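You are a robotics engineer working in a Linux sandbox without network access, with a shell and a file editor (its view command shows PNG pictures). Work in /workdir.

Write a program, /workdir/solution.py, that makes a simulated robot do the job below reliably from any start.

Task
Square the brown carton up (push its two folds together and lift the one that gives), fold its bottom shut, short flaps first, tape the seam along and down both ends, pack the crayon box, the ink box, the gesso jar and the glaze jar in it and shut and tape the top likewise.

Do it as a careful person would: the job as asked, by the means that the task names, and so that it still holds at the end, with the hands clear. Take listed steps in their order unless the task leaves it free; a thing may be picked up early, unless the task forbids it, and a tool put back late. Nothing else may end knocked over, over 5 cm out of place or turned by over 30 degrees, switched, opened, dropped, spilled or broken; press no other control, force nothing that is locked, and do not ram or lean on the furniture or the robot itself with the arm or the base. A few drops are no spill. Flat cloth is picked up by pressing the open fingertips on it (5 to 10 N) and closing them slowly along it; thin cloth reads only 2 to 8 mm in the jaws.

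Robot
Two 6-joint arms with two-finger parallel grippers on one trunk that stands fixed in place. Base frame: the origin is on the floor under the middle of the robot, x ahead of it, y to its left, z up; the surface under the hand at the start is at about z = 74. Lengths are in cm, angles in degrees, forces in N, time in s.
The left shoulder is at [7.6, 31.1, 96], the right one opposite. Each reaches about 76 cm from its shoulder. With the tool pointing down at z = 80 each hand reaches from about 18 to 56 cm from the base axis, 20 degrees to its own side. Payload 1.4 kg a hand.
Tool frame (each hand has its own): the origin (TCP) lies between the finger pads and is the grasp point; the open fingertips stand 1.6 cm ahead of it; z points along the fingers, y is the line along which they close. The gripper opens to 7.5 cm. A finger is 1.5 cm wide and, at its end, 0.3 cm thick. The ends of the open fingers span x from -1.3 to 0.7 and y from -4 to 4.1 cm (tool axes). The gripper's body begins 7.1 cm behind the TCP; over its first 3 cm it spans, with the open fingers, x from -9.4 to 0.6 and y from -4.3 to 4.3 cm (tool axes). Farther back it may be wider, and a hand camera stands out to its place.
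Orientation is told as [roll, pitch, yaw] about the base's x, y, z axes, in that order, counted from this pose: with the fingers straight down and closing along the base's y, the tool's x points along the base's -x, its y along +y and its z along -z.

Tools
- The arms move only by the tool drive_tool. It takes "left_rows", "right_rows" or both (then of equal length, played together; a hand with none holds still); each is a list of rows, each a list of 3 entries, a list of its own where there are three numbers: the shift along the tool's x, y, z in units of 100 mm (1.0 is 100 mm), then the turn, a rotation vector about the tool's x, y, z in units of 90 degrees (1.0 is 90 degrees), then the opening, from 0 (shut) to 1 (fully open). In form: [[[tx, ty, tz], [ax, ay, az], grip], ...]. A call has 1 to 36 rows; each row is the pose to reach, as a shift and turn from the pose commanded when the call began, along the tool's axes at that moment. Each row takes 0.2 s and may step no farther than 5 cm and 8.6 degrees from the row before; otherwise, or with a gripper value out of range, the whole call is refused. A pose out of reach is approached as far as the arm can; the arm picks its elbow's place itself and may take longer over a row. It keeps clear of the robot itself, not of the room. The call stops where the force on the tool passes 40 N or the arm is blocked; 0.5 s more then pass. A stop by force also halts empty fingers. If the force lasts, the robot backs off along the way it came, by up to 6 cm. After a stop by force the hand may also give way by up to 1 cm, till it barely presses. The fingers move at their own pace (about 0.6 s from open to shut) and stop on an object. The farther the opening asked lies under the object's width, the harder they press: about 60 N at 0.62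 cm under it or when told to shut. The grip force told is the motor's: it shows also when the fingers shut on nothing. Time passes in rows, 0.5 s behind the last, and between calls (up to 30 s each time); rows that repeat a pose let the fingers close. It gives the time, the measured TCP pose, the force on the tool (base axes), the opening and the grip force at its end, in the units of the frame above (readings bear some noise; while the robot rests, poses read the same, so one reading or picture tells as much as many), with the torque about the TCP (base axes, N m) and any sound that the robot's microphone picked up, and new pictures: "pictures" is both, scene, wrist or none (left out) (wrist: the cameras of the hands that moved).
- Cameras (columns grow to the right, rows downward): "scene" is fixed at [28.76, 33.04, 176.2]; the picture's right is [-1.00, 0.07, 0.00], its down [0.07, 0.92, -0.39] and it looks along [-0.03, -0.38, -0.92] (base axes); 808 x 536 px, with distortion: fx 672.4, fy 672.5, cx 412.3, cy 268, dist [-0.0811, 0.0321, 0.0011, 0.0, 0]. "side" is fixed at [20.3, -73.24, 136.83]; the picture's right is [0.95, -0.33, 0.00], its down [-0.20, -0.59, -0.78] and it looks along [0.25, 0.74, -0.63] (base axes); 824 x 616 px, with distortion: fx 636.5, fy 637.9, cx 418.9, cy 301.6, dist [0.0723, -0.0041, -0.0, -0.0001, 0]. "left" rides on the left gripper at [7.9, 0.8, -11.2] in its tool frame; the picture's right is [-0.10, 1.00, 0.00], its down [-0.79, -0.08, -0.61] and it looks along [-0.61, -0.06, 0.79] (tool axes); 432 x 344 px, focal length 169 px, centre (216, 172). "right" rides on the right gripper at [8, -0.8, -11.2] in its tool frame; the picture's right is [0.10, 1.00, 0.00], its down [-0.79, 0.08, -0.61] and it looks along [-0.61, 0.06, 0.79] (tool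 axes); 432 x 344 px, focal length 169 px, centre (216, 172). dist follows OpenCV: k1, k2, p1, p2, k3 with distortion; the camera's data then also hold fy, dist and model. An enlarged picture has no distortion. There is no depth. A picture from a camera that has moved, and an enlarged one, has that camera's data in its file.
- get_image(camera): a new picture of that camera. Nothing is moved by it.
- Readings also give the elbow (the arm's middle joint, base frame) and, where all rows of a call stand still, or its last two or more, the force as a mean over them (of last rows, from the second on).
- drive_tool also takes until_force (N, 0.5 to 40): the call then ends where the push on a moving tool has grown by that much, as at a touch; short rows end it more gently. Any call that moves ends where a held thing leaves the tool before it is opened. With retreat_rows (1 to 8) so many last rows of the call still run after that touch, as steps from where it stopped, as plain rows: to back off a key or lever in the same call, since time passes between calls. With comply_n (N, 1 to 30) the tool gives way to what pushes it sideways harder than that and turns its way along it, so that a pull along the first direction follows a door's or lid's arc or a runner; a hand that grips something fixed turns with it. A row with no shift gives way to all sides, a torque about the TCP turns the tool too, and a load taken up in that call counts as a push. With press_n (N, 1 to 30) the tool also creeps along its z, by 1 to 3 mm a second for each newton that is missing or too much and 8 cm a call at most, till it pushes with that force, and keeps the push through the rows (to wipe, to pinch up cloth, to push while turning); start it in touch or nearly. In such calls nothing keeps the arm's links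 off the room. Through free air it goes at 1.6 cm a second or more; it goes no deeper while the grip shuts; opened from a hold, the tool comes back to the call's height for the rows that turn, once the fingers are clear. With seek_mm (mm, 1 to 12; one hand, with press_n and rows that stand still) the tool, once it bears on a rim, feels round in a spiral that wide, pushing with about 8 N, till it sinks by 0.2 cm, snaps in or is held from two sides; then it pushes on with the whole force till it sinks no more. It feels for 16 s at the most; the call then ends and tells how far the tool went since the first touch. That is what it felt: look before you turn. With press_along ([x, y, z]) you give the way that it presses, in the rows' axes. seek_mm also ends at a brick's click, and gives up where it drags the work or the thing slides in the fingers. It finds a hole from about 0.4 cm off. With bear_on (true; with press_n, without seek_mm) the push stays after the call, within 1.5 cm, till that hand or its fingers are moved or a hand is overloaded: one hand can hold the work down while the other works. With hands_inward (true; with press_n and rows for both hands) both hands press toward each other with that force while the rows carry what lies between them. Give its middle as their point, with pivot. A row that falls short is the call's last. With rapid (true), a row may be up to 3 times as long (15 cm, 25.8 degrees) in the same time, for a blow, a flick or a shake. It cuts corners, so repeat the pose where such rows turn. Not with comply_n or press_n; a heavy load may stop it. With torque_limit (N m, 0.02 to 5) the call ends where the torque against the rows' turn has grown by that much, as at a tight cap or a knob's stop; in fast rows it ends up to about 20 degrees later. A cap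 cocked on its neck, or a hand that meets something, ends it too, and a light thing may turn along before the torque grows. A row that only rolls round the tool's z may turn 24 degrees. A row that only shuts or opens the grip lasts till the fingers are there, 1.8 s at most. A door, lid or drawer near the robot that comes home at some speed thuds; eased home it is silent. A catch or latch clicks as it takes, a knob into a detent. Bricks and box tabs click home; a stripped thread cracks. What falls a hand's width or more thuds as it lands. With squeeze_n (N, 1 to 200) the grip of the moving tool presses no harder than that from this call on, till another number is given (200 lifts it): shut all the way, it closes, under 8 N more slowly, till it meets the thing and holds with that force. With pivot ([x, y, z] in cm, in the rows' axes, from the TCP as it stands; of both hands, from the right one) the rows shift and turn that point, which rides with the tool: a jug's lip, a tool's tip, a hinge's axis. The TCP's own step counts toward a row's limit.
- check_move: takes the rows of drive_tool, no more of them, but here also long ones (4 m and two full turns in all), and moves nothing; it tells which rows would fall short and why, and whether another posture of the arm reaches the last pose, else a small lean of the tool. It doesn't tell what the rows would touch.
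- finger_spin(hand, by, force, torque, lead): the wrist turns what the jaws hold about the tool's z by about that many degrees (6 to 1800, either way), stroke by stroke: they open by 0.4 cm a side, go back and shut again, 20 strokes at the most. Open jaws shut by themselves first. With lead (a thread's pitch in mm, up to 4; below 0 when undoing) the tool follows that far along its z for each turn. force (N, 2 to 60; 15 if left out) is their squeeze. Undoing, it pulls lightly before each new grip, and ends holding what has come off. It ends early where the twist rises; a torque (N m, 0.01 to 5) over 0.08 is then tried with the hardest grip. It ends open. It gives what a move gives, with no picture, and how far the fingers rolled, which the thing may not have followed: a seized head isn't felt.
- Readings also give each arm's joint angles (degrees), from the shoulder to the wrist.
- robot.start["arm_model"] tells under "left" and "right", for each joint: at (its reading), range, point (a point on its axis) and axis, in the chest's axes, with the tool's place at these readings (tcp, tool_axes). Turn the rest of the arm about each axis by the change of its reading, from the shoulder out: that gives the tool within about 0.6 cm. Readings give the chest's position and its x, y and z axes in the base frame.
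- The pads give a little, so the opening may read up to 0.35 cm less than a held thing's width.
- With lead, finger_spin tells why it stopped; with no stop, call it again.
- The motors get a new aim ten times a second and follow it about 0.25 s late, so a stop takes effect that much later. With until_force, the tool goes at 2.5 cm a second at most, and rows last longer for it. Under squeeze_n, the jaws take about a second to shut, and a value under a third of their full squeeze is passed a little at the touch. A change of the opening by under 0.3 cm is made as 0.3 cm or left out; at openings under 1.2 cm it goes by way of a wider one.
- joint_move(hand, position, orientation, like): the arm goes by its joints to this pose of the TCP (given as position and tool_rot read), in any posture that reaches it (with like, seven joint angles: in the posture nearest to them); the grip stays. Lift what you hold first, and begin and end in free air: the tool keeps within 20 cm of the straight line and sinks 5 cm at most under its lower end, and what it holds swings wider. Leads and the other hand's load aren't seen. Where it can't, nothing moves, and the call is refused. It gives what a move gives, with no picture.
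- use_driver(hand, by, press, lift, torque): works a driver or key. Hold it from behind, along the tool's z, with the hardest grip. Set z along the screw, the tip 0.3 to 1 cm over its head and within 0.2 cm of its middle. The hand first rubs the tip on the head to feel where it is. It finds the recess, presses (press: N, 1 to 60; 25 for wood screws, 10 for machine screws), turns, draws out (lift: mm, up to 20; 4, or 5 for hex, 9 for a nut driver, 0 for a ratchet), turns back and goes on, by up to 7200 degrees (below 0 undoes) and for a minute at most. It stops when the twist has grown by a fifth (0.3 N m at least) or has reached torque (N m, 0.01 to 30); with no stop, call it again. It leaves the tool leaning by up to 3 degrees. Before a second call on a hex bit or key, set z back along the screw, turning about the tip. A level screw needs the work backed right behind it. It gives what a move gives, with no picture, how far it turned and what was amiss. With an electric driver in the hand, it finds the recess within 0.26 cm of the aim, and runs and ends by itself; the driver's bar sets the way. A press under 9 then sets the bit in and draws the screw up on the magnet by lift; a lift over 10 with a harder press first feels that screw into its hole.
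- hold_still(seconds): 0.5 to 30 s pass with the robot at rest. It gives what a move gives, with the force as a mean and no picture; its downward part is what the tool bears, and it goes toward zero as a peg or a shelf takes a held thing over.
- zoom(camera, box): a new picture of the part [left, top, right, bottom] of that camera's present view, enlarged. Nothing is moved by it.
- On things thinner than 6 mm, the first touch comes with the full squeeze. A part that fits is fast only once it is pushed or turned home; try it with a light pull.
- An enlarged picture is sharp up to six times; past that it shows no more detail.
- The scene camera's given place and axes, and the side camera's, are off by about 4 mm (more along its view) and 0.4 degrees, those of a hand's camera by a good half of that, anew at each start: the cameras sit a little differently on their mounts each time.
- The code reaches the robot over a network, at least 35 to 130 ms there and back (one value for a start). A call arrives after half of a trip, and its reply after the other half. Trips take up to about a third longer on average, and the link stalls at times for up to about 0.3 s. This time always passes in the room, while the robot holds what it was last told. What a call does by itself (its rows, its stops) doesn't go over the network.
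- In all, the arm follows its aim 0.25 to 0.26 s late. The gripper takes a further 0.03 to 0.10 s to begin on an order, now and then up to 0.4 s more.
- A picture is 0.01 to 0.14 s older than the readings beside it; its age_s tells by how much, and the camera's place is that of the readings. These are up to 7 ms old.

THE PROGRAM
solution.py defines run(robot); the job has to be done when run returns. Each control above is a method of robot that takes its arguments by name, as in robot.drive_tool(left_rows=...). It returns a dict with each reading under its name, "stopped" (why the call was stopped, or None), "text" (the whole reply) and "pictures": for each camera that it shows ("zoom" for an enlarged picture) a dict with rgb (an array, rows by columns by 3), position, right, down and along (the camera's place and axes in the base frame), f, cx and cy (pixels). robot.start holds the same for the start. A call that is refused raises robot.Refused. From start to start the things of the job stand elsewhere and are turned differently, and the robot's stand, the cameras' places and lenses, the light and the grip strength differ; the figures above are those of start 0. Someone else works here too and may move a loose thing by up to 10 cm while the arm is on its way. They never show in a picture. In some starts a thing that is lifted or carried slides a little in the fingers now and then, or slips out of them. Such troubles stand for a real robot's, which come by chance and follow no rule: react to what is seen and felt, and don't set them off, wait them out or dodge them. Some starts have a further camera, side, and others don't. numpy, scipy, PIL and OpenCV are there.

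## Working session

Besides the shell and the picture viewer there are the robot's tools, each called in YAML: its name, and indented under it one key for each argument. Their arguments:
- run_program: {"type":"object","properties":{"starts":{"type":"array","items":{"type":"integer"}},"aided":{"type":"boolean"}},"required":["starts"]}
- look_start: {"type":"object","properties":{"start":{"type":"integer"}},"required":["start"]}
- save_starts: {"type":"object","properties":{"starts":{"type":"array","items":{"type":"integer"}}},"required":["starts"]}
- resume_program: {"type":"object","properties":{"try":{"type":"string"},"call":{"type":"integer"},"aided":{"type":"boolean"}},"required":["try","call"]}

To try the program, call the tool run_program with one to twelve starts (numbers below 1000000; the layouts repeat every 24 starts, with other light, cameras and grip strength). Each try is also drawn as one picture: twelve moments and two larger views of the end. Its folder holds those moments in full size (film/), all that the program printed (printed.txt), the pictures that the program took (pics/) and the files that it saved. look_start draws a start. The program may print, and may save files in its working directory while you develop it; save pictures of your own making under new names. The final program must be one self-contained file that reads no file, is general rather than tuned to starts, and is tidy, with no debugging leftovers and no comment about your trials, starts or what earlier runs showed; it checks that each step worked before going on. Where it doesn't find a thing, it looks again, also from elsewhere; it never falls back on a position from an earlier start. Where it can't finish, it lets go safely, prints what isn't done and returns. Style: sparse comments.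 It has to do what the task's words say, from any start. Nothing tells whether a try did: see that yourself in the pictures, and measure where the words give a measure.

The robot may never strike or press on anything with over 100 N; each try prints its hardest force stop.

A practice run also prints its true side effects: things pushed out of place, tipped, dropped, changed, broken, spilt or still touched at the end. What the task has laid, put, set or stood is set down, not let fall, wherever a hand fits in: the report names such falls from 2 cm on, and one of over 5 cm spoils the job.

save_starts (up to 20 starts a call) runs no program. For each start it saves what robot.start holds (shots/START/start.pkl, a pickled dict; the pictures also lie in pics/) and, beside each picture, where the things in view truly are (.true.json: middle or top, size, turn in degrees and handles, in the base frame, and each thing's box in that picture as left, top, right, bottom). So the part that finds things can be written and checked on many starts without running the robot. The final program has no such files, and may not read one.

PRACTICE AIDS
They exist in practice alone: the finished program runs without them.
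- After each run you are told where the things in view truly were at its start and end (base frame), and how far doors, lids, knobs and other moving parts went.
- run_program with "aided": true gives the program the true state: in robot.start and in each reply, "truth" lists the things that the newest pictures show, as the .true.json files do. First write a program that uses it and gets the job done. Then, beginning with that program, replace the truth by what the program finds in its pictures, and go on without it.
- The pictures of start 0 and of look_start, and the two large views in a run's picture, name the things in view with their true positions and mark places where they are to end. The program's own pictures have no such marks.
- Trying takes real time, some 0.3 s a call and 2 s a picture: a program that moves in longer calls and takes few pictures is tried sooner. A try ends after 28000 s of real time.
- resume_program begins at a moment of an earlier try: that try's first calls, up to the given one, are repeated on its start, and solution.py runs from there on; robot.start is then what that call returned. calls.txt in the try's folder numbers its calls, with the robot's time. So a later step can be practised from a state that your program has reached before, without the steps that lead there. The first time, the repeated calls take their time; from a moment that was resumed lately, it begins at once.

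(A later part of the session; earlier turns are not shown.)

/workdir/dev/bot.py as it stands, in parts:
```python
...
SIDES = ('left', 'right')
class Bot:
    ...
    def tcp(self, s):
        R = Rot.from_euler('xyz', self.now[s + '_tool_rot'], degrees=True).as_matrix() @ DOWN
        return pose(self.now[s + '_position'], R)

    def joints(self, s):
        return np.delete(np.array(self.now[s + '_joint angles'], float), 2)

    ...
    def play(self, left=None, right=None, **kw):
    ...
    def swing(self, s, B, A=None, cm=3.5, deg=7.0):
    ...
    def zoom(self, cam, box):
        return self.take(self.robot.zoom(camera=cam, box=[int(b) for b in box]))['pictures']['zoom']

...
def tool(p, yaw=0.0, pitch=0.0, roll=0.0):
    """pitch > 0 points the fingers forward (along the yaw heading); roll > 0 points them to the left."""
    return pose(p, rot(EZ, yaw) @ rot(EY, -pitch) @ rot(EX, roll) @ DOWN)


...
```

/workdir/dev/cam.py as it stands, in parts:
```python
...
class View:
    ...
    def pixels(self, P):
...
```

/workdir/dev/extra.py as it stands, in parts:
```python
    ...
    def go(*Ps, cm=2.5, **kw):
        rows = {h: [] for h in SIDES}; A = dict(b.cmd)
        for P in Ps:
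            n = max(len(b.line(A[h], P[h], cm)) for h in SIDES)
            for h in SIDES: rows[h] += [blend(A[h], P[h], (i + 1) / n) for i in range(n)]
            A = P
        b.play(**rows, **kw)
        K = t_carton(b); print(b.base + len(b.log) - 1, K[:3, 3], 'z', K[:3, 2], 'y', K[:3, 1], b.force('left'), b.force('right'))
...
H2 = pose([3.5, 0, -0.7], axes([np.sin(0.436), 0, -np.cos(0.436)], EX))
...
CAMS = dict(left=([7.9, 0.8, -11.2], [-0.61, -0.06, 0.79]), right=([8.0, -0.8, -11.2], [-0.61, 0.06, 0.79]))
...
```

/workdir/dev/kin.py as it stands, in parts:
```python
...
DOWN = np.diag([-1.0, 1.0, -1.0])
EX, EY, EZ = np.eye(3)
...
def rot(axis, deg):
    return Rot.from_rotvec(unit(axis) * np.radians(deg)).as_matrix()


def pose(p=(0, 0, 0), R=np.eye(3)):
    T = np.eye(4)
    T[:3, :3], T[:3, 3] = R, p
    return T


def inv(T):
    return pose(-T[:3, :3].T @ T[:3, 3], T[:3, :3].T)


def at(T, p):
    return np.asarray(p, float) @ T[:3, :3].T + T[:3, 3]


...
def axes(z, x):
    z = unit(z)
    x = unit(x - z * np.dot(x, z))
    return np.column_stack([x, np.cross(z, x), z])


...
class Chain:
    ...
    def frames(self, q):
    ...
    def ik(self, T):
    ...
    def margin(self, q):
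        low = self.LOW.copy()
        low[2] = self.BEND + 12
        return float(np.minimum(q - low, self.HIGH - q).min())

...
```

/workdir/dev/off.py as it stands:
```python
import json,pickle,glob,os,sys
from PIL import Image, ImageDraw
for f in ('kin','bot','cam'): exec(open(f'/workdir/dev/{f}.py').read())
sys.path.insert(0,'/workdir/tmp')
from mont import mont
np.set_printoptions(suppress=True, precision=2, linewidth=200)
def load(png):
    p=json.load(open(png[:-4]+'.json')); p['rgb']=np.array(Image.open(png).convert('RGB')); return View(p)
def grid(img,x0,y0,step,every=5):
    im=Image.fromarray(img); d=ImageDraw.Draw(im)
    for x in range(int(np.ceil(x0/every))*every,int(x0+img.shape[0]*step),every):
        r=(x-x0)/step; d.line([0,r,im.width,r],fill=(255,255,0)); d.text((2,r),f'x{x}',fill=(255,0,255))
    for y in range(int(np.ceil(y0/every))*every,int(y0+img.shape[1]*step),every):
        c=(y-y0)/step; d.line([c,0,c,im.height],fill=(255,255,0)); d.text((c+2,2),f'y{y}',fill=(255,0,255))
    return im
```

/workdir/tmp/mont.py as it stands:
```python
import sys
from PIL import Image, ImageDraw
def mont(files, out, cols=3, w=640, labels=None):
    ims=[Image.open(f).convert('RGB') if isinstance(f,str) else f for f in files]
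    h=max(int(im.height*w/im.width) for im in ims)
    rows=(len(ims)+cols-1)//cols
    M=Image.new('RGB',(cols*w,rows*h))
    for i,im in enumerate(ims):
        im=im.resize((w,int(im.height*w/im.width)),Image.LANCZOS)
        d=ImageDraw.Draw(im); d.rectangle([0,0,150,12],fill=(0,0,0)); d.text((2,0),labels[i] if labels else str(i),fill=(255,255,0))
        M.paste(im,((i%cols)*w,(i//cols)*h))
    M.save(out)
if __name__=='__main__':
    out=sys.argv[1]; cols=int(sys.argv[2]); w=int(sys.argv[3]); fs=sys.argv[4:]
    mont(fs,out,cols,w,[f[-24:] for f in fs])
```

View /workdir/tmp/m.png

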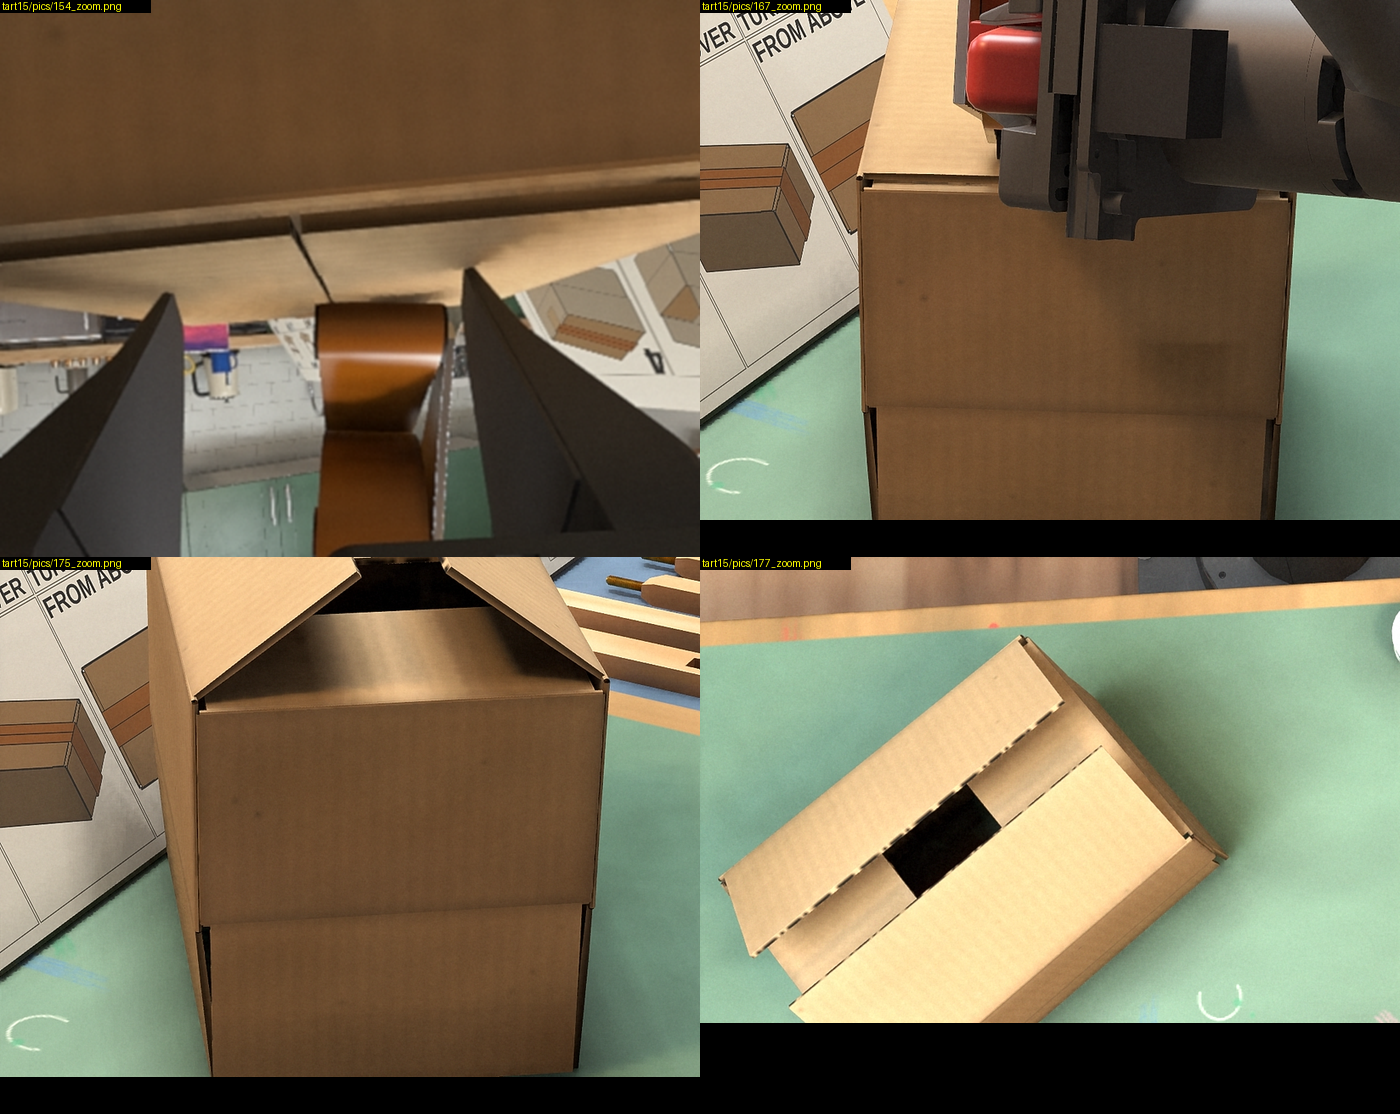

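```bash
cd /workdir; cat > tmp/t3.py <<'EOF'
exec(open('/workdir/dev/off.py').read()); exec(open('/workdir/dev/extra.py').read())
for run in sys.argv[1:]:
  L=pickle.load(open(glob.glob(f'runs/{run}*/log.pkl')[0],'rb'))
  print(run)
  for i,e in enumerate(L):
    if 'right_position' not in e: continue
    R=Rot.from_euler('xyz',e['right_tool_rot'],degrees=True).as_matrix()@DOWN
    G=pose(e['right_position'],R)@inv(H2)
    g=[t for t in e.get('truth',[]) if 'gun' in t['name']]
    if g and i<26:
        c=at(inv(G),g[0]['centre']); h=at(inv(G),g[0]['handles'][0]); d=c-h
        print(i+L[0]['base'],'handle',h,'centre',c,'pitch %.1f yaw %.1f'%(np.degrees(np.arctan2(d[2],d[0])),np.degrees(np.arctan2(d[1],d[0]))),'gx',G[:3,0])
EOF
python3 tmp/t3.py 035 028 | cut -c1-130
```

```text
035
101 handle [ 0.12  0.14 -0.09] centre [ 9.47  1.71 -0.17] pitch -0.5 yaw 9.5 gx [ 0.74  0.67 -0.06]
103 handle [ 0.12  0.15 -0.09] centre [ 9.47  1.73 -0.17] pitch -0.5 yaw 9.6 gx [ 0.74  0.67 -0.06]
104 handle [ 0.12  0.15 -0.1 ] centre [ 9.54  1.66 -0.18] pitch -0.5 yaw 9.1 gx [ 0.74  0.67 -0.06]
105 handle [ 0.12  0.16 -0.11] centre [ 9.48  1.6  -0.19] pitch -0.5 yaw 8.7 gx [ 0.74  0.67 -0.06]
106 handle [-0.02  0.03 -0.17] centre [ 9.35  1.58 -0.22] pitch -0.3 yaw 9.4 gx [ 0.74  0.67 -0.07]
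107 handle [-0.03  0.05 -0.16] centre [ 9.34  1.6  -0.21] pitch -0.3 yaw 9.4 gx [ 0.74  0.67 -0.07]
108 handle [-0.03  0.05 -0.16] centre [ 9.34  1.6  -0.21] pitch -0.3 yaw 9.4 gx [ 0.74  0.67 -0.07]
109 handle [-0.03  0.05 -0.16] centre [ 9.34  1.6  -0.21] pitch -0.3 yaw 9.4 gx [ 0.74  0.67 -0.07]
110 handle [-0.02  0.05 -0.17] centre [ 9.34  1.61 -0.23] pitch -0.4 yaw 9.4 gx [ 0.74  0.67 -0.07]
111 handle [-0.02  0.05 -0.17] centre [ 9.34  1.61 -0.23] pitch -0.4 yaw 9.4 gx [ 0.74  0.67 -0.07]
112 handle [-0.02  0.06 -0.17] centre [ 9.34  1.62 -0.23] pitch -0.4 yaw 9.4 gx [ 0.74  0.67 -0.07]
113 handle [0.54 0.19 0.08] centre [ 9.93  1.77 -0.59] pitch -4.1 yaw 9.6 gx [-0.22  0.33 -0.92]
114 handle [0.6  0.06 0.19] centre [10.01  1.55 -0.51] pitch -4.3 yaw 9.0 gx [ 0.01 -0.   -1.  ]
115 handle [ 0.62 -0.06  0.14] centre [10.03  1.48 -0.42] pitch -3.4 yaw 9.3 gx [ 0.01 -0.   -1.  ]
116 handle [0.69 0.11 0.24] centre [ 9.97  1.72 -0.38] pitch -3.8 yaw 9.8 gx [ 0.02 -0.04 -1.  ]
117 handle [ 0.42 -0.12  0.21] centre [ 9.75  1.45 -0.52] pitch -4.5 yaw 9.5 gx [ 0.02  0.   -1.  ]
118 handle [0.52 0.04 0.21] centre [ 9.85  1.65 -0.49] pitch -4.3 yaw 9.8 gx [ 0.02 -0.   -1.  ]
120 handle [0.53 0.09 0.25] centre [ 9.86  1.65 -0.5 ] pitch -4.6 yaw 9.5 gx [ 0.02  0.   -1.  ]
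121 handle [0.53 0.1  0.24] centre [ 9.86  1.66 -0.5 ] pitch -4.6 yaw 9.5 gx [ 0.02  0.   -1.  ]
122 handle [ 0.62 -0.31  0.16] centre [ 9.92  1.54 -0.58] pitch -4.6 yaw 11.3 gx [ 0.31 -0.7  -0.65]
123 handle [ 0.68 -0.32  0.15] centre [10.04  1.44 -0.6 ] pitch -4.6 yaw 10.6 gx [ 0.33 -0.76 -0.56]
125 handle [ 0.64 -0.42  0.08] centre [ 9.97  1.34 -0.7 ] pitch -4.8 yaw 10.7 gx [ 0.33 -0.78 -0.54]
126 handle [ 0.66 -0.47  0.12] centre [ 9.91  1.32 -0.69] pitch -5.0 yaw 10.9 gx [ 0.33 -0.79 -0.52]
028
101 handle [ 0.12  0.14 -0.09] centre [ 9.47  1.71 -0.17] pitch -0.5 yaw 9.5 gx [ 0.74  0.67 -0.06]
103 handle [ 0.12  0.14 -0.09] centre [ 9.47  1.71 -0.17] pitch -0.5 yaw 9.5 gx [ 0.74  0.67 -0.06]
104 handle [ 0.12  0.15 -0.09] centre [ 9.47  1.73 -0.17] pitch -0.5 yaw 9.6 gx [ 0.74  0.67 -0.06]
105 handle [ 0.12  0.16 -0.11] centre [ 9.48  1.73 -0.19] pitch -0.5 yaw 9.6 gx [ 0.74  0.67 -0.06]
106 handle [-0.05  0.11 -0.18] centre [ 9.39  1.6  -0.26] pitch -0.5 yaw 8.9 gx [ 0.74  0.67 -0.07]
107 handle [0.19 0.31 0.22] centre [9.57 1.81 0.21] pitch -0.1 yaw 9.1 gx [-0.13  0.29 -0.95]
108 handle [0.29 0.19 0.27] centre [9.69 1.62 0.26] pitch -0.0 yaw 8.6 gx [ 0.01  0.   -1.  ]
109 handle [0.29 0.09 0.27] centre [9.7  1.57 0.26] pitch -0.1 yaw 8.9 gx [ 0.01 -0.   -1.  ]
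111 handle [0.36 0.26 0.2 ] centre [9.65 2.01 0.32] pitch 0.7 yaw 10.7 gx [ 0.01  0.01 -1.  ]
112 handle [0.35 0.29 0.22] centre [9.64 1.96 0.24] pitch 0.1 yaw 10.2 gx [ 0.01  0.01 -1.  ]
113 handle [0.26 0.32 0.28] centre [9.65 2.   0.25] pitch -0.2 yaw 10.1 gx [ 0.02  0.01 -1.  ]
114 handle [0.28 0.14 0.2 ] centre [9.64 1.71 0.15] pitch -0.3 yaw 9.5 gx [-0.03 -0.04 -1.  ]
115 handle [0.32 0.23 0.23] centre [9.66 1.9  0.19] pitch -0.3 yaw 10.2 gx [-0.08 -0.1  -0.99]
116 handle [0.33 0.2  0.18] centre [9.62 2.02 0.15] pitch -0.2 yaw 11.1 gx [-0.09 -0.17 -0.98]
117 handle [0.29 0.19 0.26] centre [9.68 1.93 0.22] pitch -0.2 yaw 10.5 gx [-0.1  -0.2  -0.97]
118 handle [0.3  0.22 0.18] centre [9.63 1.98 0.15] pitch -0.2 yaw 10.7 gx [-0.1  -0.21 -0.97]
```

```bash
cd /workdir; cat > tmp/t6.py <<'EOF'
exec(open('/workdir/dev/off.py').read())
for k in range(24):
    s=f'{k:2d}'
    for cam in ('scene','left','right'):
        f=f'shots/{k}/pics/000_{cam}.png'; v=load(f); T=json.load(open(f[:-4]+'.true.json'))['things']; E=[]
        for t in T:
            if 'box' in t and ('jar' in t['name'] or t['name'] in('ink box','crayon box')):
                l,tp,r,bt=t['box']; h,w=v.rgb.shape[:2]
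                if l<2 or tp<2 or r>w-2 or bt>h-2: continue
                R=rot(EZ,t['yaw']); P=np.array([[a,b,c] for a in(-.5,.5) for b in(-.5,.5) for c in(-.5,.5)])*t['size']
                if 'jar' in t['name']: P=np.array([[2.5*np.cos(a),2.5*np.sin(a),z] for a in np.linspace(0,6.28,24) for z in(-2,2)])
                u=v.pixels(P@R.T+t['centre']); m=(u.min(0)+u.max(0))/2+0.5
                E.append((np.array([l+r,tp+bt])/2-m)/v.K[0,0]*57.3)
        s+=f'  {cam} '+(str(np.round(np.mean(E,0),1))+str(len(E)) if E else '-')
    v=load(f'shots/{k}/pics/000_scene.png')
    print(s,' cam',np.round(v.p),'f %.0f'%v.K[0,0],v.rgb.shape[:2],'side' if os.path.exists(f'shots/{k}/pics/000_side.png') else '')
EOF
python3 tmp/t6.py
```

```text
 0  scene [0.1 0.2]4  left [ 4.  -0.1]4  right [-2.2  2.2]4  cam [ 29.  33. 176.] f 672 (536, 808) side
 1  scene [-0.  -0.3]4  left [-2.2 -0.9]4  right [ 3.  -3.5]3  cam [ 60.  -7. 171.] f 518 (536, 808) side
 2  scene [ 0.3 -0.3]3  left [0.1 1.3]4  right [-2.5  2.2]3  cam [ 27.   0. 174.] f 519 (536, 808) side
 3  scene [ 0.3 -0.6]4  left [ 0.3 -1.4]4  right [4.9 2. ]3  cam [ 49. -22. 174.] f 497 (536, 808) side
 4  scene [ 0.1 -0.2]4  left [-3.3 -2.3]3  right [8.4 1.9]3  cam [ 27.  -2. 180.] f 581 (536, 808) side
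 5  scene [-0.3 -0.4]4  left [-2.2  2.7]4  right [2.1 3.2]3  cam [ 15.  19. 181.] f 542 (536, 808) side
 6  scene [ 0.4 -0.3]4  left [0.6 2.1]4  right [7.  2.8]3  cam [ 61.   8. 175.] f 574 (536, 808) side
 7  scene [ 0.  -0.2]4  left [-2.8  1.5]4  right [-2.3  1.6]3  cam [ 62. -19. 172.] f 465 (536, 808) side
 8  scene [-0.1 -0.1]4  left [ 1.8 -0.9]4  right [-1.2 -0.4]3  cam [ 23.  27. 177.] f 611 (536, 808) side
 9  scene [ 0.  -0.2]4  left [-0.7 -1.4]3  right [-1.7 -2.2]4  cam [ 11.  22. 176.] f 539 (536, 808) side
10  scene [-0.1  0.5]4  left [ 2.7 -5.1]4  right [ 2.7 -2.8]3  cam [ 69.   0. 209.] f 672 (536, 808) side
11  scene [0. 0.]4  left [-4.5 -0.3]4  right [-1.8  4.4]3  cam [ 62.  -5. 181.] f 526 (536, 808) side
12  scene [ 0.3 -0.6]4  left [1.4 1. ]4  right [3.5 2.2]3  cam [ 13.   9. 171.] f 476 (536, 808) side
13  scene [-0.4 -0.3]4  left [-2.7  1.6]4  right [-1.9 -1.8]3  cam [ 66. -10. 171.] f 507 (536, 808) side
14  scene [-0.1 -0.3]4  left [0.  1.4]4  right [0.  0.5]3  cam [ 12.   7. 168.] f 535 (536, 808) side
15  scene [-0.2 -0.1]4  left [ 0.2 -1.2]3  right [ 2.6 -0.9]4  cam [ 57.   8. 178.] f 591 (536, 808) side
16  scene [ 0.3 -0.2]4  left [-1.1  0.3]3  right [6.8 1.7]3  cam [ 18.  38. 177.] f 579 (536, 808) side
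17  scene [-0.2  0.3]4  left [-1.4  1.4]4  right [0.8 0.2]3  cam [ 45. -22. 175.] f 497 (536, 808) side
18  scene [0.1 0.4]4  left [0.1 0.7]4  right [0.9 0.9]3  cam [ 66.  -8. 173.] f 475 (536, 808) side
19  scene [-0.  0.]4  left [ 1.6 -0.1]4  right [-2.   0.7]3  cam [ 68.   4. 216.] f 672 (536, 808) side
20  scene [-0.2 -0.1]4  left [0.9 1.3]4  right [-0.1 -0.2]4  cam [ 51.  -4. 173.] f 486 (536, 808) side
21  scene [-0.3 -0.1]4  left [ 0.9 -0.4]3  right [0.5 2.9]3  cam [ 66.   1. 182.] f 632 (536, 808) side
22  scene [0.3 0.1]4  left [-0.9 -0.6]4  right [2.2 2.8]3  cam [ 54.   9. 174.] f 585 (536, 808) side
23  scene [0.2 0.6]4  left [-3.  -2.8]4  right [-2.   2.8]3  cam [ 16.  14. 179.] f 584 (536, 808) side
```

```bash
cd /workdir; cat >> dev/extra.py <<'EOF'


def cam_pose(s):
    p, z = CAMS[s]
    x = [-0.10, 1.0, 0] if s == 'left' else [0.10, 1.0, 0]
    return pose(p, axes(z, np.array(x)))
EOF
cat > dev/e9.py <<'EOF'
def main(b):
    rng=np.random.default_rng(1); data=[]
    b.pic('scene')
    P=np.array([b.truth[n]['centre'] for n in ('crayon box','ink box','gesso jar','glaze jar')])
    park=dict(left=tool([22,58,100],40,20),right=tool([22,-48,100],-30,20))
    for s in SIDES:
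        o='right' if s=='left' else 'left'
        b.go(o,park[o]); c=b.chain[s]; C=cam_pose(s); Ts=[]
        while len(Ts)<16:
            T=tool([rng.uniform(20,50),rng.uniform(-12,40) if s=='left' else rng.uniform(-25,12),rng.uniform(92,108)],rng.uniform(-150,150),rng.uniform(-20,60),rng.uniform(-45,45))
            q=c.ik(T)
            if c.margin(q)<10 or at(T,[[8.5,0,-12],[-10,0,-5.5]])[:,2].min()<86 or at(T,[[8.5,0,-12],[-10,0,-5.5],[-4,0,-20]])[:,0].max()>54: continue
            if s=='right' and (q[0]>65 or c.frames(q)[3][1]>12): continue
            Q=at(inv(T@C),P); u=Q[:,:2]/Q[:,2:]
            if Q[:,2].min()>12 and abs(u[:,0]).max()<0.9 and u[:,1].min()>-0.8 and u[:,1].max()<0.05: Ts.append((q,T))
        q=c.ik(b.cmd[s])
        while Ts:
            i=int(np.argmin([abs(a-q).max() for a,_ in Ts])); q,T=Ts.pop(i)
            r=b.play(**{s:b.swing(s,T)+[T]})
            if r['stopped']: continue
            u=at(inv(T@C),P); u=u[:,:2]/u[:,2:]*169+[216,172]; lo=np.maximum(u.min(0)-50,0); hi=np.minimum(u.max(0)+50,[432,344])
            pic=b.zoom(s,[*lo,*hi]); print(s,np.round(q),pic['rgb'].shape,len(b.fresh))
            data.append(dict(s=s,q=b.joints(s),T=b.tcp(s),pic={k:v for k,v in pic.items() if k!='rgb'},shape=pic['rgb'].shape,truth=[b.truth[n] for n in b.fresh]))
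    pickle.dump(data,open('cal.pkl','wb'))
EOF
python3 dev/mk.py dev/e9.py
```

```text
(no output)
```

run_program:
  starts: [4,11]
  aided: true

```text
start 4: the program ran to its end; ended at 86 s after 67 calls; force stops 0; side effects: none; picture: runs/036_start4/film.png
truly, at the start (base frame, cm): brown carton middle [51.3, -4.3, 74.2], turned -87.0 degrees; crayon box middle [54.2, 19.1, 75.2], turned -78.0 degrees; brown carton inside top [46.9, -4.6, 82.3], turned -87.0 degrees; ink box middle [70.0, 18.2, 75.8], turned -54.0 degrees; gesso jar middle [43.4, 14.7, 76.0], turned 145.0 degrees; glaze jar middle [42.1, 23.8, 76.0], turned -56.0 degrees; brown carton left bottom flap middle [42.4, -1.8, 74.8], turned to 0.0 degrees (shut 90.0, open 0.0); brown carton front bottom flap middle [42.2, -4.8, 74.2], turned to 0.0 degrees (shut 90.0, open 0.0); brown carton back bottom flap middle [43.1, -20.8, 75.1], turned to 0.0 degrees (shut 90.0, open 0.0); brown carton left wall middle [51.2, -1.3, 74.8], turned to 2.0 degrees (shut 90.0, open 0.0); brown carton back wall middle [52.2, -20.3, 75.1], turned to 178.0 degrees (shut 90.0, open 0.0); brown carton left top flap middle [59.9, -0.8, 74.8], turned to 0.0 degrees (shut 90.0, open 0.0); brown carton front top flap middle [60.5, -3.8, 74.2], turned to 0.0 degrees (shut 90.0, open 0.0); brown carton back top flap middle [61.3, -19.8, 75.1], turned to 0.0 degrees (shut 90.0, open 0.0)
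truly, at the end (base frame, cm): brown carton middle [51.3, -4.3, 74.2], turned -87.0 degrees; crayon box middle [54.2, 19.1, 75.2], turned -78.0 degrees; brown carton inside top [46.9, -4.6, 82.3], turned -87.0 degrees; ink box middle [70.0, 18.2, 75.8], turned -54.0 degrees; gesso jar middle [43.4, 14.7, 76.0], turned 145.0 degrees; glaze jar middle [42.1, 23.8, 76.0], turned -56.0 degrees; brown carton left bottom flap middle [42.4, -1.8, 74.8], turned to 0.0 degrees (shut 90.0, open 0.0); brown carton front bottom flap middle [42.2, -4.8, 74.2], turned to 0.0 degrees (shut 90.0, open 0.0); brown carton left wall middle [51.2, -1.3, 74.8], turned to 2.0 degrees (shut 90.0, open 0.0); brown carton back bottom flap middle [43.1, -20.8, 75.1], turned to 0.0 degrees (shut 90.0, open 0.0); brown carton back wall middle [52.2, -20.3, 75.1], turned to 178.0 degrees (shut 90.0, open 0.0); brown carton left top flap middle [59.9, -0.8, 74.8], turned to 0.0 degrees (shut 90.0, open 0.0); brown carton front top flap middle [60.5, -3.8, 74.2], turned to 0.0 degrees (shut 90.0, open 0.0); brown carton back top flap middle [61.3, -19.8, 75.1], turned to 0.0 degrees (shut 90.0, open 0.0)
truly, parts that move: brown carton left bottom flap turns from 90 (shut) to 0 (open) degrees: 0 at the start, 0 to 0 on the way, 0 at the end; brown carton front bottom flap turns from 90 (shut) to 0 (open) degrees: 0 at the start, 0 to 0 on the way, 0 at the end; brown carton back bottom flap turns from 90 (shut) to 0 (open) degrees: 0 at the start, 0 to 0 on the way, 0 at the end; brown carton left wall turns from 90 (shut) to 0 (open) degrees: 2 at the start, 2 to 2 on the way, 2 at the end; brown carton back wall turns from 90 (shut) to 0 (open) degrees: 178 at the start, 178 to 178 on the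 way, 178 at the end; brown carton left top flap turns from 90 (shut) to 0 (open) degrees: 0 at the start, 0 to 0 on the way, 0 at the end; brown carton front top flap turns from 90 (shut) to 0 (open) degrees: 0 at the start, 0 to 0 on the way, 0 at the end; brown carton back top flap turns from 90 (shut) to 0 (open) degrees: 0 at the start, 0 to 0 on the way, 0 at the end
left [  9. -10.  96.  66.  82. -64.] (344, 432, 3) 11
left [ 28.  -6. 115.  41. 119. -33.] (344, 432, 3) 15
left [ 49.  -9. 102.  74. 116. -23.] (344, 432, 3) 13
STOPPED 9  ["left hand out of reach, approached as far as the arm can: row 5 (row 5: the arm would meet the robot's body; short by 0.7 cm and 2.0 degrees)"]
left [ 58. -48. 148.  61. 138.  11.] (344, 432, 3) 12
left [ 52. -14. 112.  58. 105.  30.] (344, 432, 3) 13
left [ 48.  -9. 111.  72. 128.  36.] (344, 432, 3) 13
left [ 46.   5. 103.  65. 132.  47.] (344, 432, 3) 15
left [ 55.  -2. 108.  76. 121.  72.] (344, 432, 3) 14
left [ 34. -39. 147.  40.  97.  97.] (344, 432, 3) 14
left [ 33. -42. 144.  33.  90.  62.] (344, 432, 3) 13
left [ 26. -36. 143.  29. 100.  31.] (344, 432, 3) 14
left [-23.  11. 109.  57.  64.  27.] (344, 432, 3) 13
left [-29.  13. 101.  67.  75.  11.] (344, 432, 3) 10
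left [-25. -25. 130.  60.  67.  17.] (344, 432, 3) 11
left [ 11.  18.  72.  64.  83. 100.] (344, 432, 3) 15
left [ -24.  -25.  124.   66.   70. -106.] (344, 432, 3) 10
right [  1.  -5. 114.  38.  46. -59.] (344, 432, 3) 16
right [  1. -12. 121.  39.  53. -43.] (344, 432, 3) 16
right [ 39. -21. 136.  16.  83. -19.] (344, 432, 3) 14
right [ 21. -23. 141.  20.  82.  -0.] (344, 432, 3) 15
right [ 61.  -8. 106.  48.  88.   8.] (344, 432, 3) 11
right [40. 10. 75. 76. 87. 36.] (344, 432, 3) 13
right [ 27.  -1. 101.  56.  70.  65.] (344, 432, 3) 14
right [ 49. -25. 126.  38.  94.  61.] (344, 432, 3) 13
right [ 47. -20. 146.   9.  80.  47.] (344, 432, 3) 14
right [ 62.  -6. 120.  13. 104.  22.] (344, 432, 3) 13
right [ 63.  29.  85.  35. 111.  -4.] (344, 432, 3) 14
right [ 35.   6. 100.  39.  95. -32.] (344, 432, 3) 15
right [ 55.  21.  77.  61.  92. -49.] (344, 432, 3) 14
right [ 19.   1. 118.  21.  71. -85.] (344, 432, 3) 16
right [  7.  -5. 135.  -3.  58. -42.] (344, 432, 3) 16
right [ 62.  -5. 127.  11.  97. -31.] (344, 432, 3) 14

start 11: the program ran to its end; ended at 77 s after 67 calls; force stops 0; side effects: none; picture: runs/036_start11/film.png
truly, at the start (base frame, cm): brown carton middle [42.0, -15.6, 74.2], turned -70.0 degrees; crayon box middle [49.1, 6.5, 75.2], turned -94.0 degrees; brown carton inside top [37.8, -17.1, 82.3], turned -70.0 degrees; ink box middle [59.7, 10.7, 75.8], turned -24.0 degrees; gesso jar middle [39.1, 5.7, 76.0], turned -86.0 degrees; glaze jar middle [39.4, 14.0, 76.0], turned -21.0 degrees; brown carton left bottom flap middle [32.7, -15.8, 74.8], turned to 0.0 degrees (shut 90.0, open 0.0); brown carton front bottom flap middle [33.4, -18.7, 74.2], turned to 0.0 degrees (shut 90.0, open 0.0); brown carton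 left wall middle [40.9, -12.8, 74.8], turned to 2.0 degrees (shut 90.0, open 0.0); brown carton back bottom flap middle [38.8, -33.8, 75.1], turned to 0.0 degrees (shut 90.0, open 0.0); brown carton back wall middle [47.4, -30.6, 75.1], turned to 178.0 degrees (shut 90.0, open 0.0); brown carton left top flap middle [49.1, -9.8, 74.8], turned to 0.0 degrees (shut 90.0, open 0.0); brown carton front top flap middle [50.5, -12.5, 74.2], turned to 0.0 degrees (shut 90.0, open 0.0); brown carton back top flap middle [56.0, -27.5, 75.1], turned to 0.0 degrees (shut 90.0, open 0.0)
truly, at the end (base frame, cm): brown carton middle [42.0, -15.6, 74.2], turned -70.0 degrees; crayon box middle [49.1, 6.5, 75.2], turned -94.0 degrees; brown carton inside top [37.8, -17.1, 82.3], turned -70.0 degrees; ink box middle [59.7, 10.7, 75.8], turned -24.0 degrees; gesso jar middle [39.1, 5.7, 76.0], turned -86.0 degrees; glaze jar middle [39.4, 14.0, 76.0], turned -21.0 degrees; brown carton left bottom flap middle [32.7, -15.8, 74.8], turned to 0.0 degrees (shut 90.0, open 0.0); brown carton left wall middle [40.9, -12.8, 74.8], turned to 2.0 degrees (shut 90.0, open 0.0); brown carton front bottom flap middle [33.4, -18.7, 74.2], turned to 0.0 degrees (shut 90.0, open 0.0); brown carton left top flap middle [49.1, -9.8, 74.8], turned to 0.0 degrees (shut 90.0, open 0.0); brown carton front top flap middle [50.5, -12.5, 74.2], turned to 0.0 degrees (shut 90.0, open 0.0); brown carton back bottom flap middle [38.8, -33.8, 75.1], turned to 0.0 degrees (shut 90.0, open 0.0); brown carton back wall middle [47.4, -30.6, 75.1], turned to 178.0 degrees (shut 90.0, open 0.0); brown carton back top flap middle [56.0, -27.5, 75.1], turned to 0.0 degrees (shut 90.0, open 0.0)
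truly, parts that move: brown carton left bottom flap turns from 90 (shut) to 0 (open) degrees: 0 at the start, 0 to 0 on the way, 0 at the end; brown carton front bottom flap turns from 90 (shut) to 0 (open) degrees: 0 at the start, 0 to 0 on the way, 0 at the end; brown carton left wall turns from 90 (shut) to 0 (open) degrees: 2 at the start, 2 to 2 on the way, 2 at the end; brown carton back bottom flap turns from 90 (shut) to 0 (open) degrees: 0 at the start, 0 to 0 on the way, 0 at the end; brown carton back wall turns from 90 (shut) to 0 (open) degrees: 178 at the start, 178 to 178 on the way, 178 at the end; brown carton left top flap turns from 90 (shut) to 0 (open) degrees: 0 at the start, 0 to 0 on the way, 0 at the end; brown carton front top flap turns from 90 (shut) to 0 (open) degrees: 0 at the start, 0 to 0 on the way, 0 at the end; brown carton back top flap turns from 90 (shut) to 0 (open) degrees: 0 at the start, 0 to 0 on the way, 0 at the end
left [  8. -10. 105.  46.  81. -50.] (344, 432, 3) 12
left [ 28.  -6. 115.  41. 119. -33.] (344, 432, 3) 13
left [ 24. -22. 112.  50. 107.  -8.] (344, 432, 3) 12
left [ 49.  -9. 102.  74. 116. -23.] (344, 432, 3) 13
STOPPED 11  ["left hand out of reach, approached as far as the arm can: row 5 (row 5: the arm would meet the robot's body; short by 0.7 cm and 2.0 degrees)"]
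left [ 58. -48. 148.  61. 138.  11.] (344, 432, 3) 12
STOPPED 13  ["left hand out of reach, approached as far as the arm can: row 1 (row 1: the arm would meet the robot's body; short by 2.1 cm and 6.0 degrees)"]
left [ 52. -14. 112.  58. 105.  30.] (344, 432, 3) 12
left [ 34.  -2.  99.  75. 103.  34.] (344, 432, 3) 14
left [ 48.  -9. 111.  72. 128.  36.] (344, 432, 3) 14
left [ 55.  -2. 108.  76. 121.  72.] (344, 432, 3) 15
left [ 66.   4.  99.  40. 125.  88.] (344, 432, 3) 15
left [ 47. -30. 144.  25.  95.  54.] (344, 432, 3) 15
left [ 33. -42. 144.  33.  90.  62.] (344, 432, 3) 15
left [ 20. -26. 134.  42.  70.  60.] (344, 432, 3) 15
left [ 34. -39. 147.  40.  97.  97.] (344, 432, 3) 15
left [-25. -25. 130.  60.  67.  17.] (344, 432, 3) 12
left [ -24.  -25.  124.   66.   70. -106.] (344, 432, 3) 12
right [-10. -41. 137.  42.  42. -34.] (344, 432, 3) 14
right [ 21.  -8. 121.  18.  74. -34.] (344, 432, 3) 15
right [ 39. -21. 136.  16.  83. -19.] (344, 432, 3) 14
right [ 41.  -7. 116.  43.  75.   4.] (344, 432, 3) 14
right [ 61.  -8. 106.  48.  88.   8.] (344, 432, 3) 11
right [ 39. -10. 122.  26.  92.  35.] (344, 432, 3) 14
right [ 47. -20. 146.   9.  80.  47.] (344, 432, 3) 14
right [ 44.   9. 104.  34.  78.  89.] (344, 432, 3) 12
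right [ 63.  12. 101.  52. 133.  48.] (344, 432, 3) 14
right [53. 25. 88. 30. 92. 32.] (344, 432, 3) 11
right [ 40.  21.  86.  39. 108. -15.] (344, 432, 3) 15
right [ 52.  11. 101.  35.  98. -55.] (344, 432, 3) 15
right [ 16.  25.  75.  67.  62. -40.] (344, 432, 3) 15
right [ -4.  26.  83.  68.  52. -40.] (344, 432, 3) 16
right [ 1. 30. 81. 75. 53.  0.] (344, 432, 3) 16
right [ 61. -19. 138.  11. 123. -12.] (344, 432, 3) 14
```

```bash
cd /workdir; ls; ls dev tmp runs | head -120; wc -l dev/*.py
```

```text
__pycache__
dev
pics
runs
shots
solution.py
start0
tmp
dev:
bot.py
cam.py
e1.py
e2.py
e3.py
e4.py
e5.py
e6.py
e7.py
e8.py
e9.py
extra.py
kin.py
mk.py
off.py

runs:
003_start0
004_start3
005_start15
006_start15
007_start15
008_start15
009_start15
010_start15
011_start15
012_start15
013_start15
014_start15
015_start15
016_start15
017_start15
018_start15
019_start15
020_start15
021_start15
022_start15
023_start15
024_start15
025_start15
026_start15
027_start15
028_start15
029_start15
030_start15
031_start15
032_start15
033_start15
034_start15
035_start15
036_start11
036_start4

tmp:
lay.py
lg.py
m.png
m1.png
m2.png
m3.png
mont.py
t1.py
t2.py
t3.py
t4.py
t5.py
t6.py
t_kin.py
  134 dev/bot.py
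   36 dev/cam.py
   18 dev/e1.py
   15 dev/e2.py
    9 dev/e3.py
   55 dev/e4.py
   33 dev/e5.py
   25 dev/e6.py
   35 dev/e7.py
   38 dev/e8.py
   24 dev/e9.py
  141 dev/extra.py
  119 dev/kin.py
   34 dev/mk.py
   15 dev/off.py
  731 total
```

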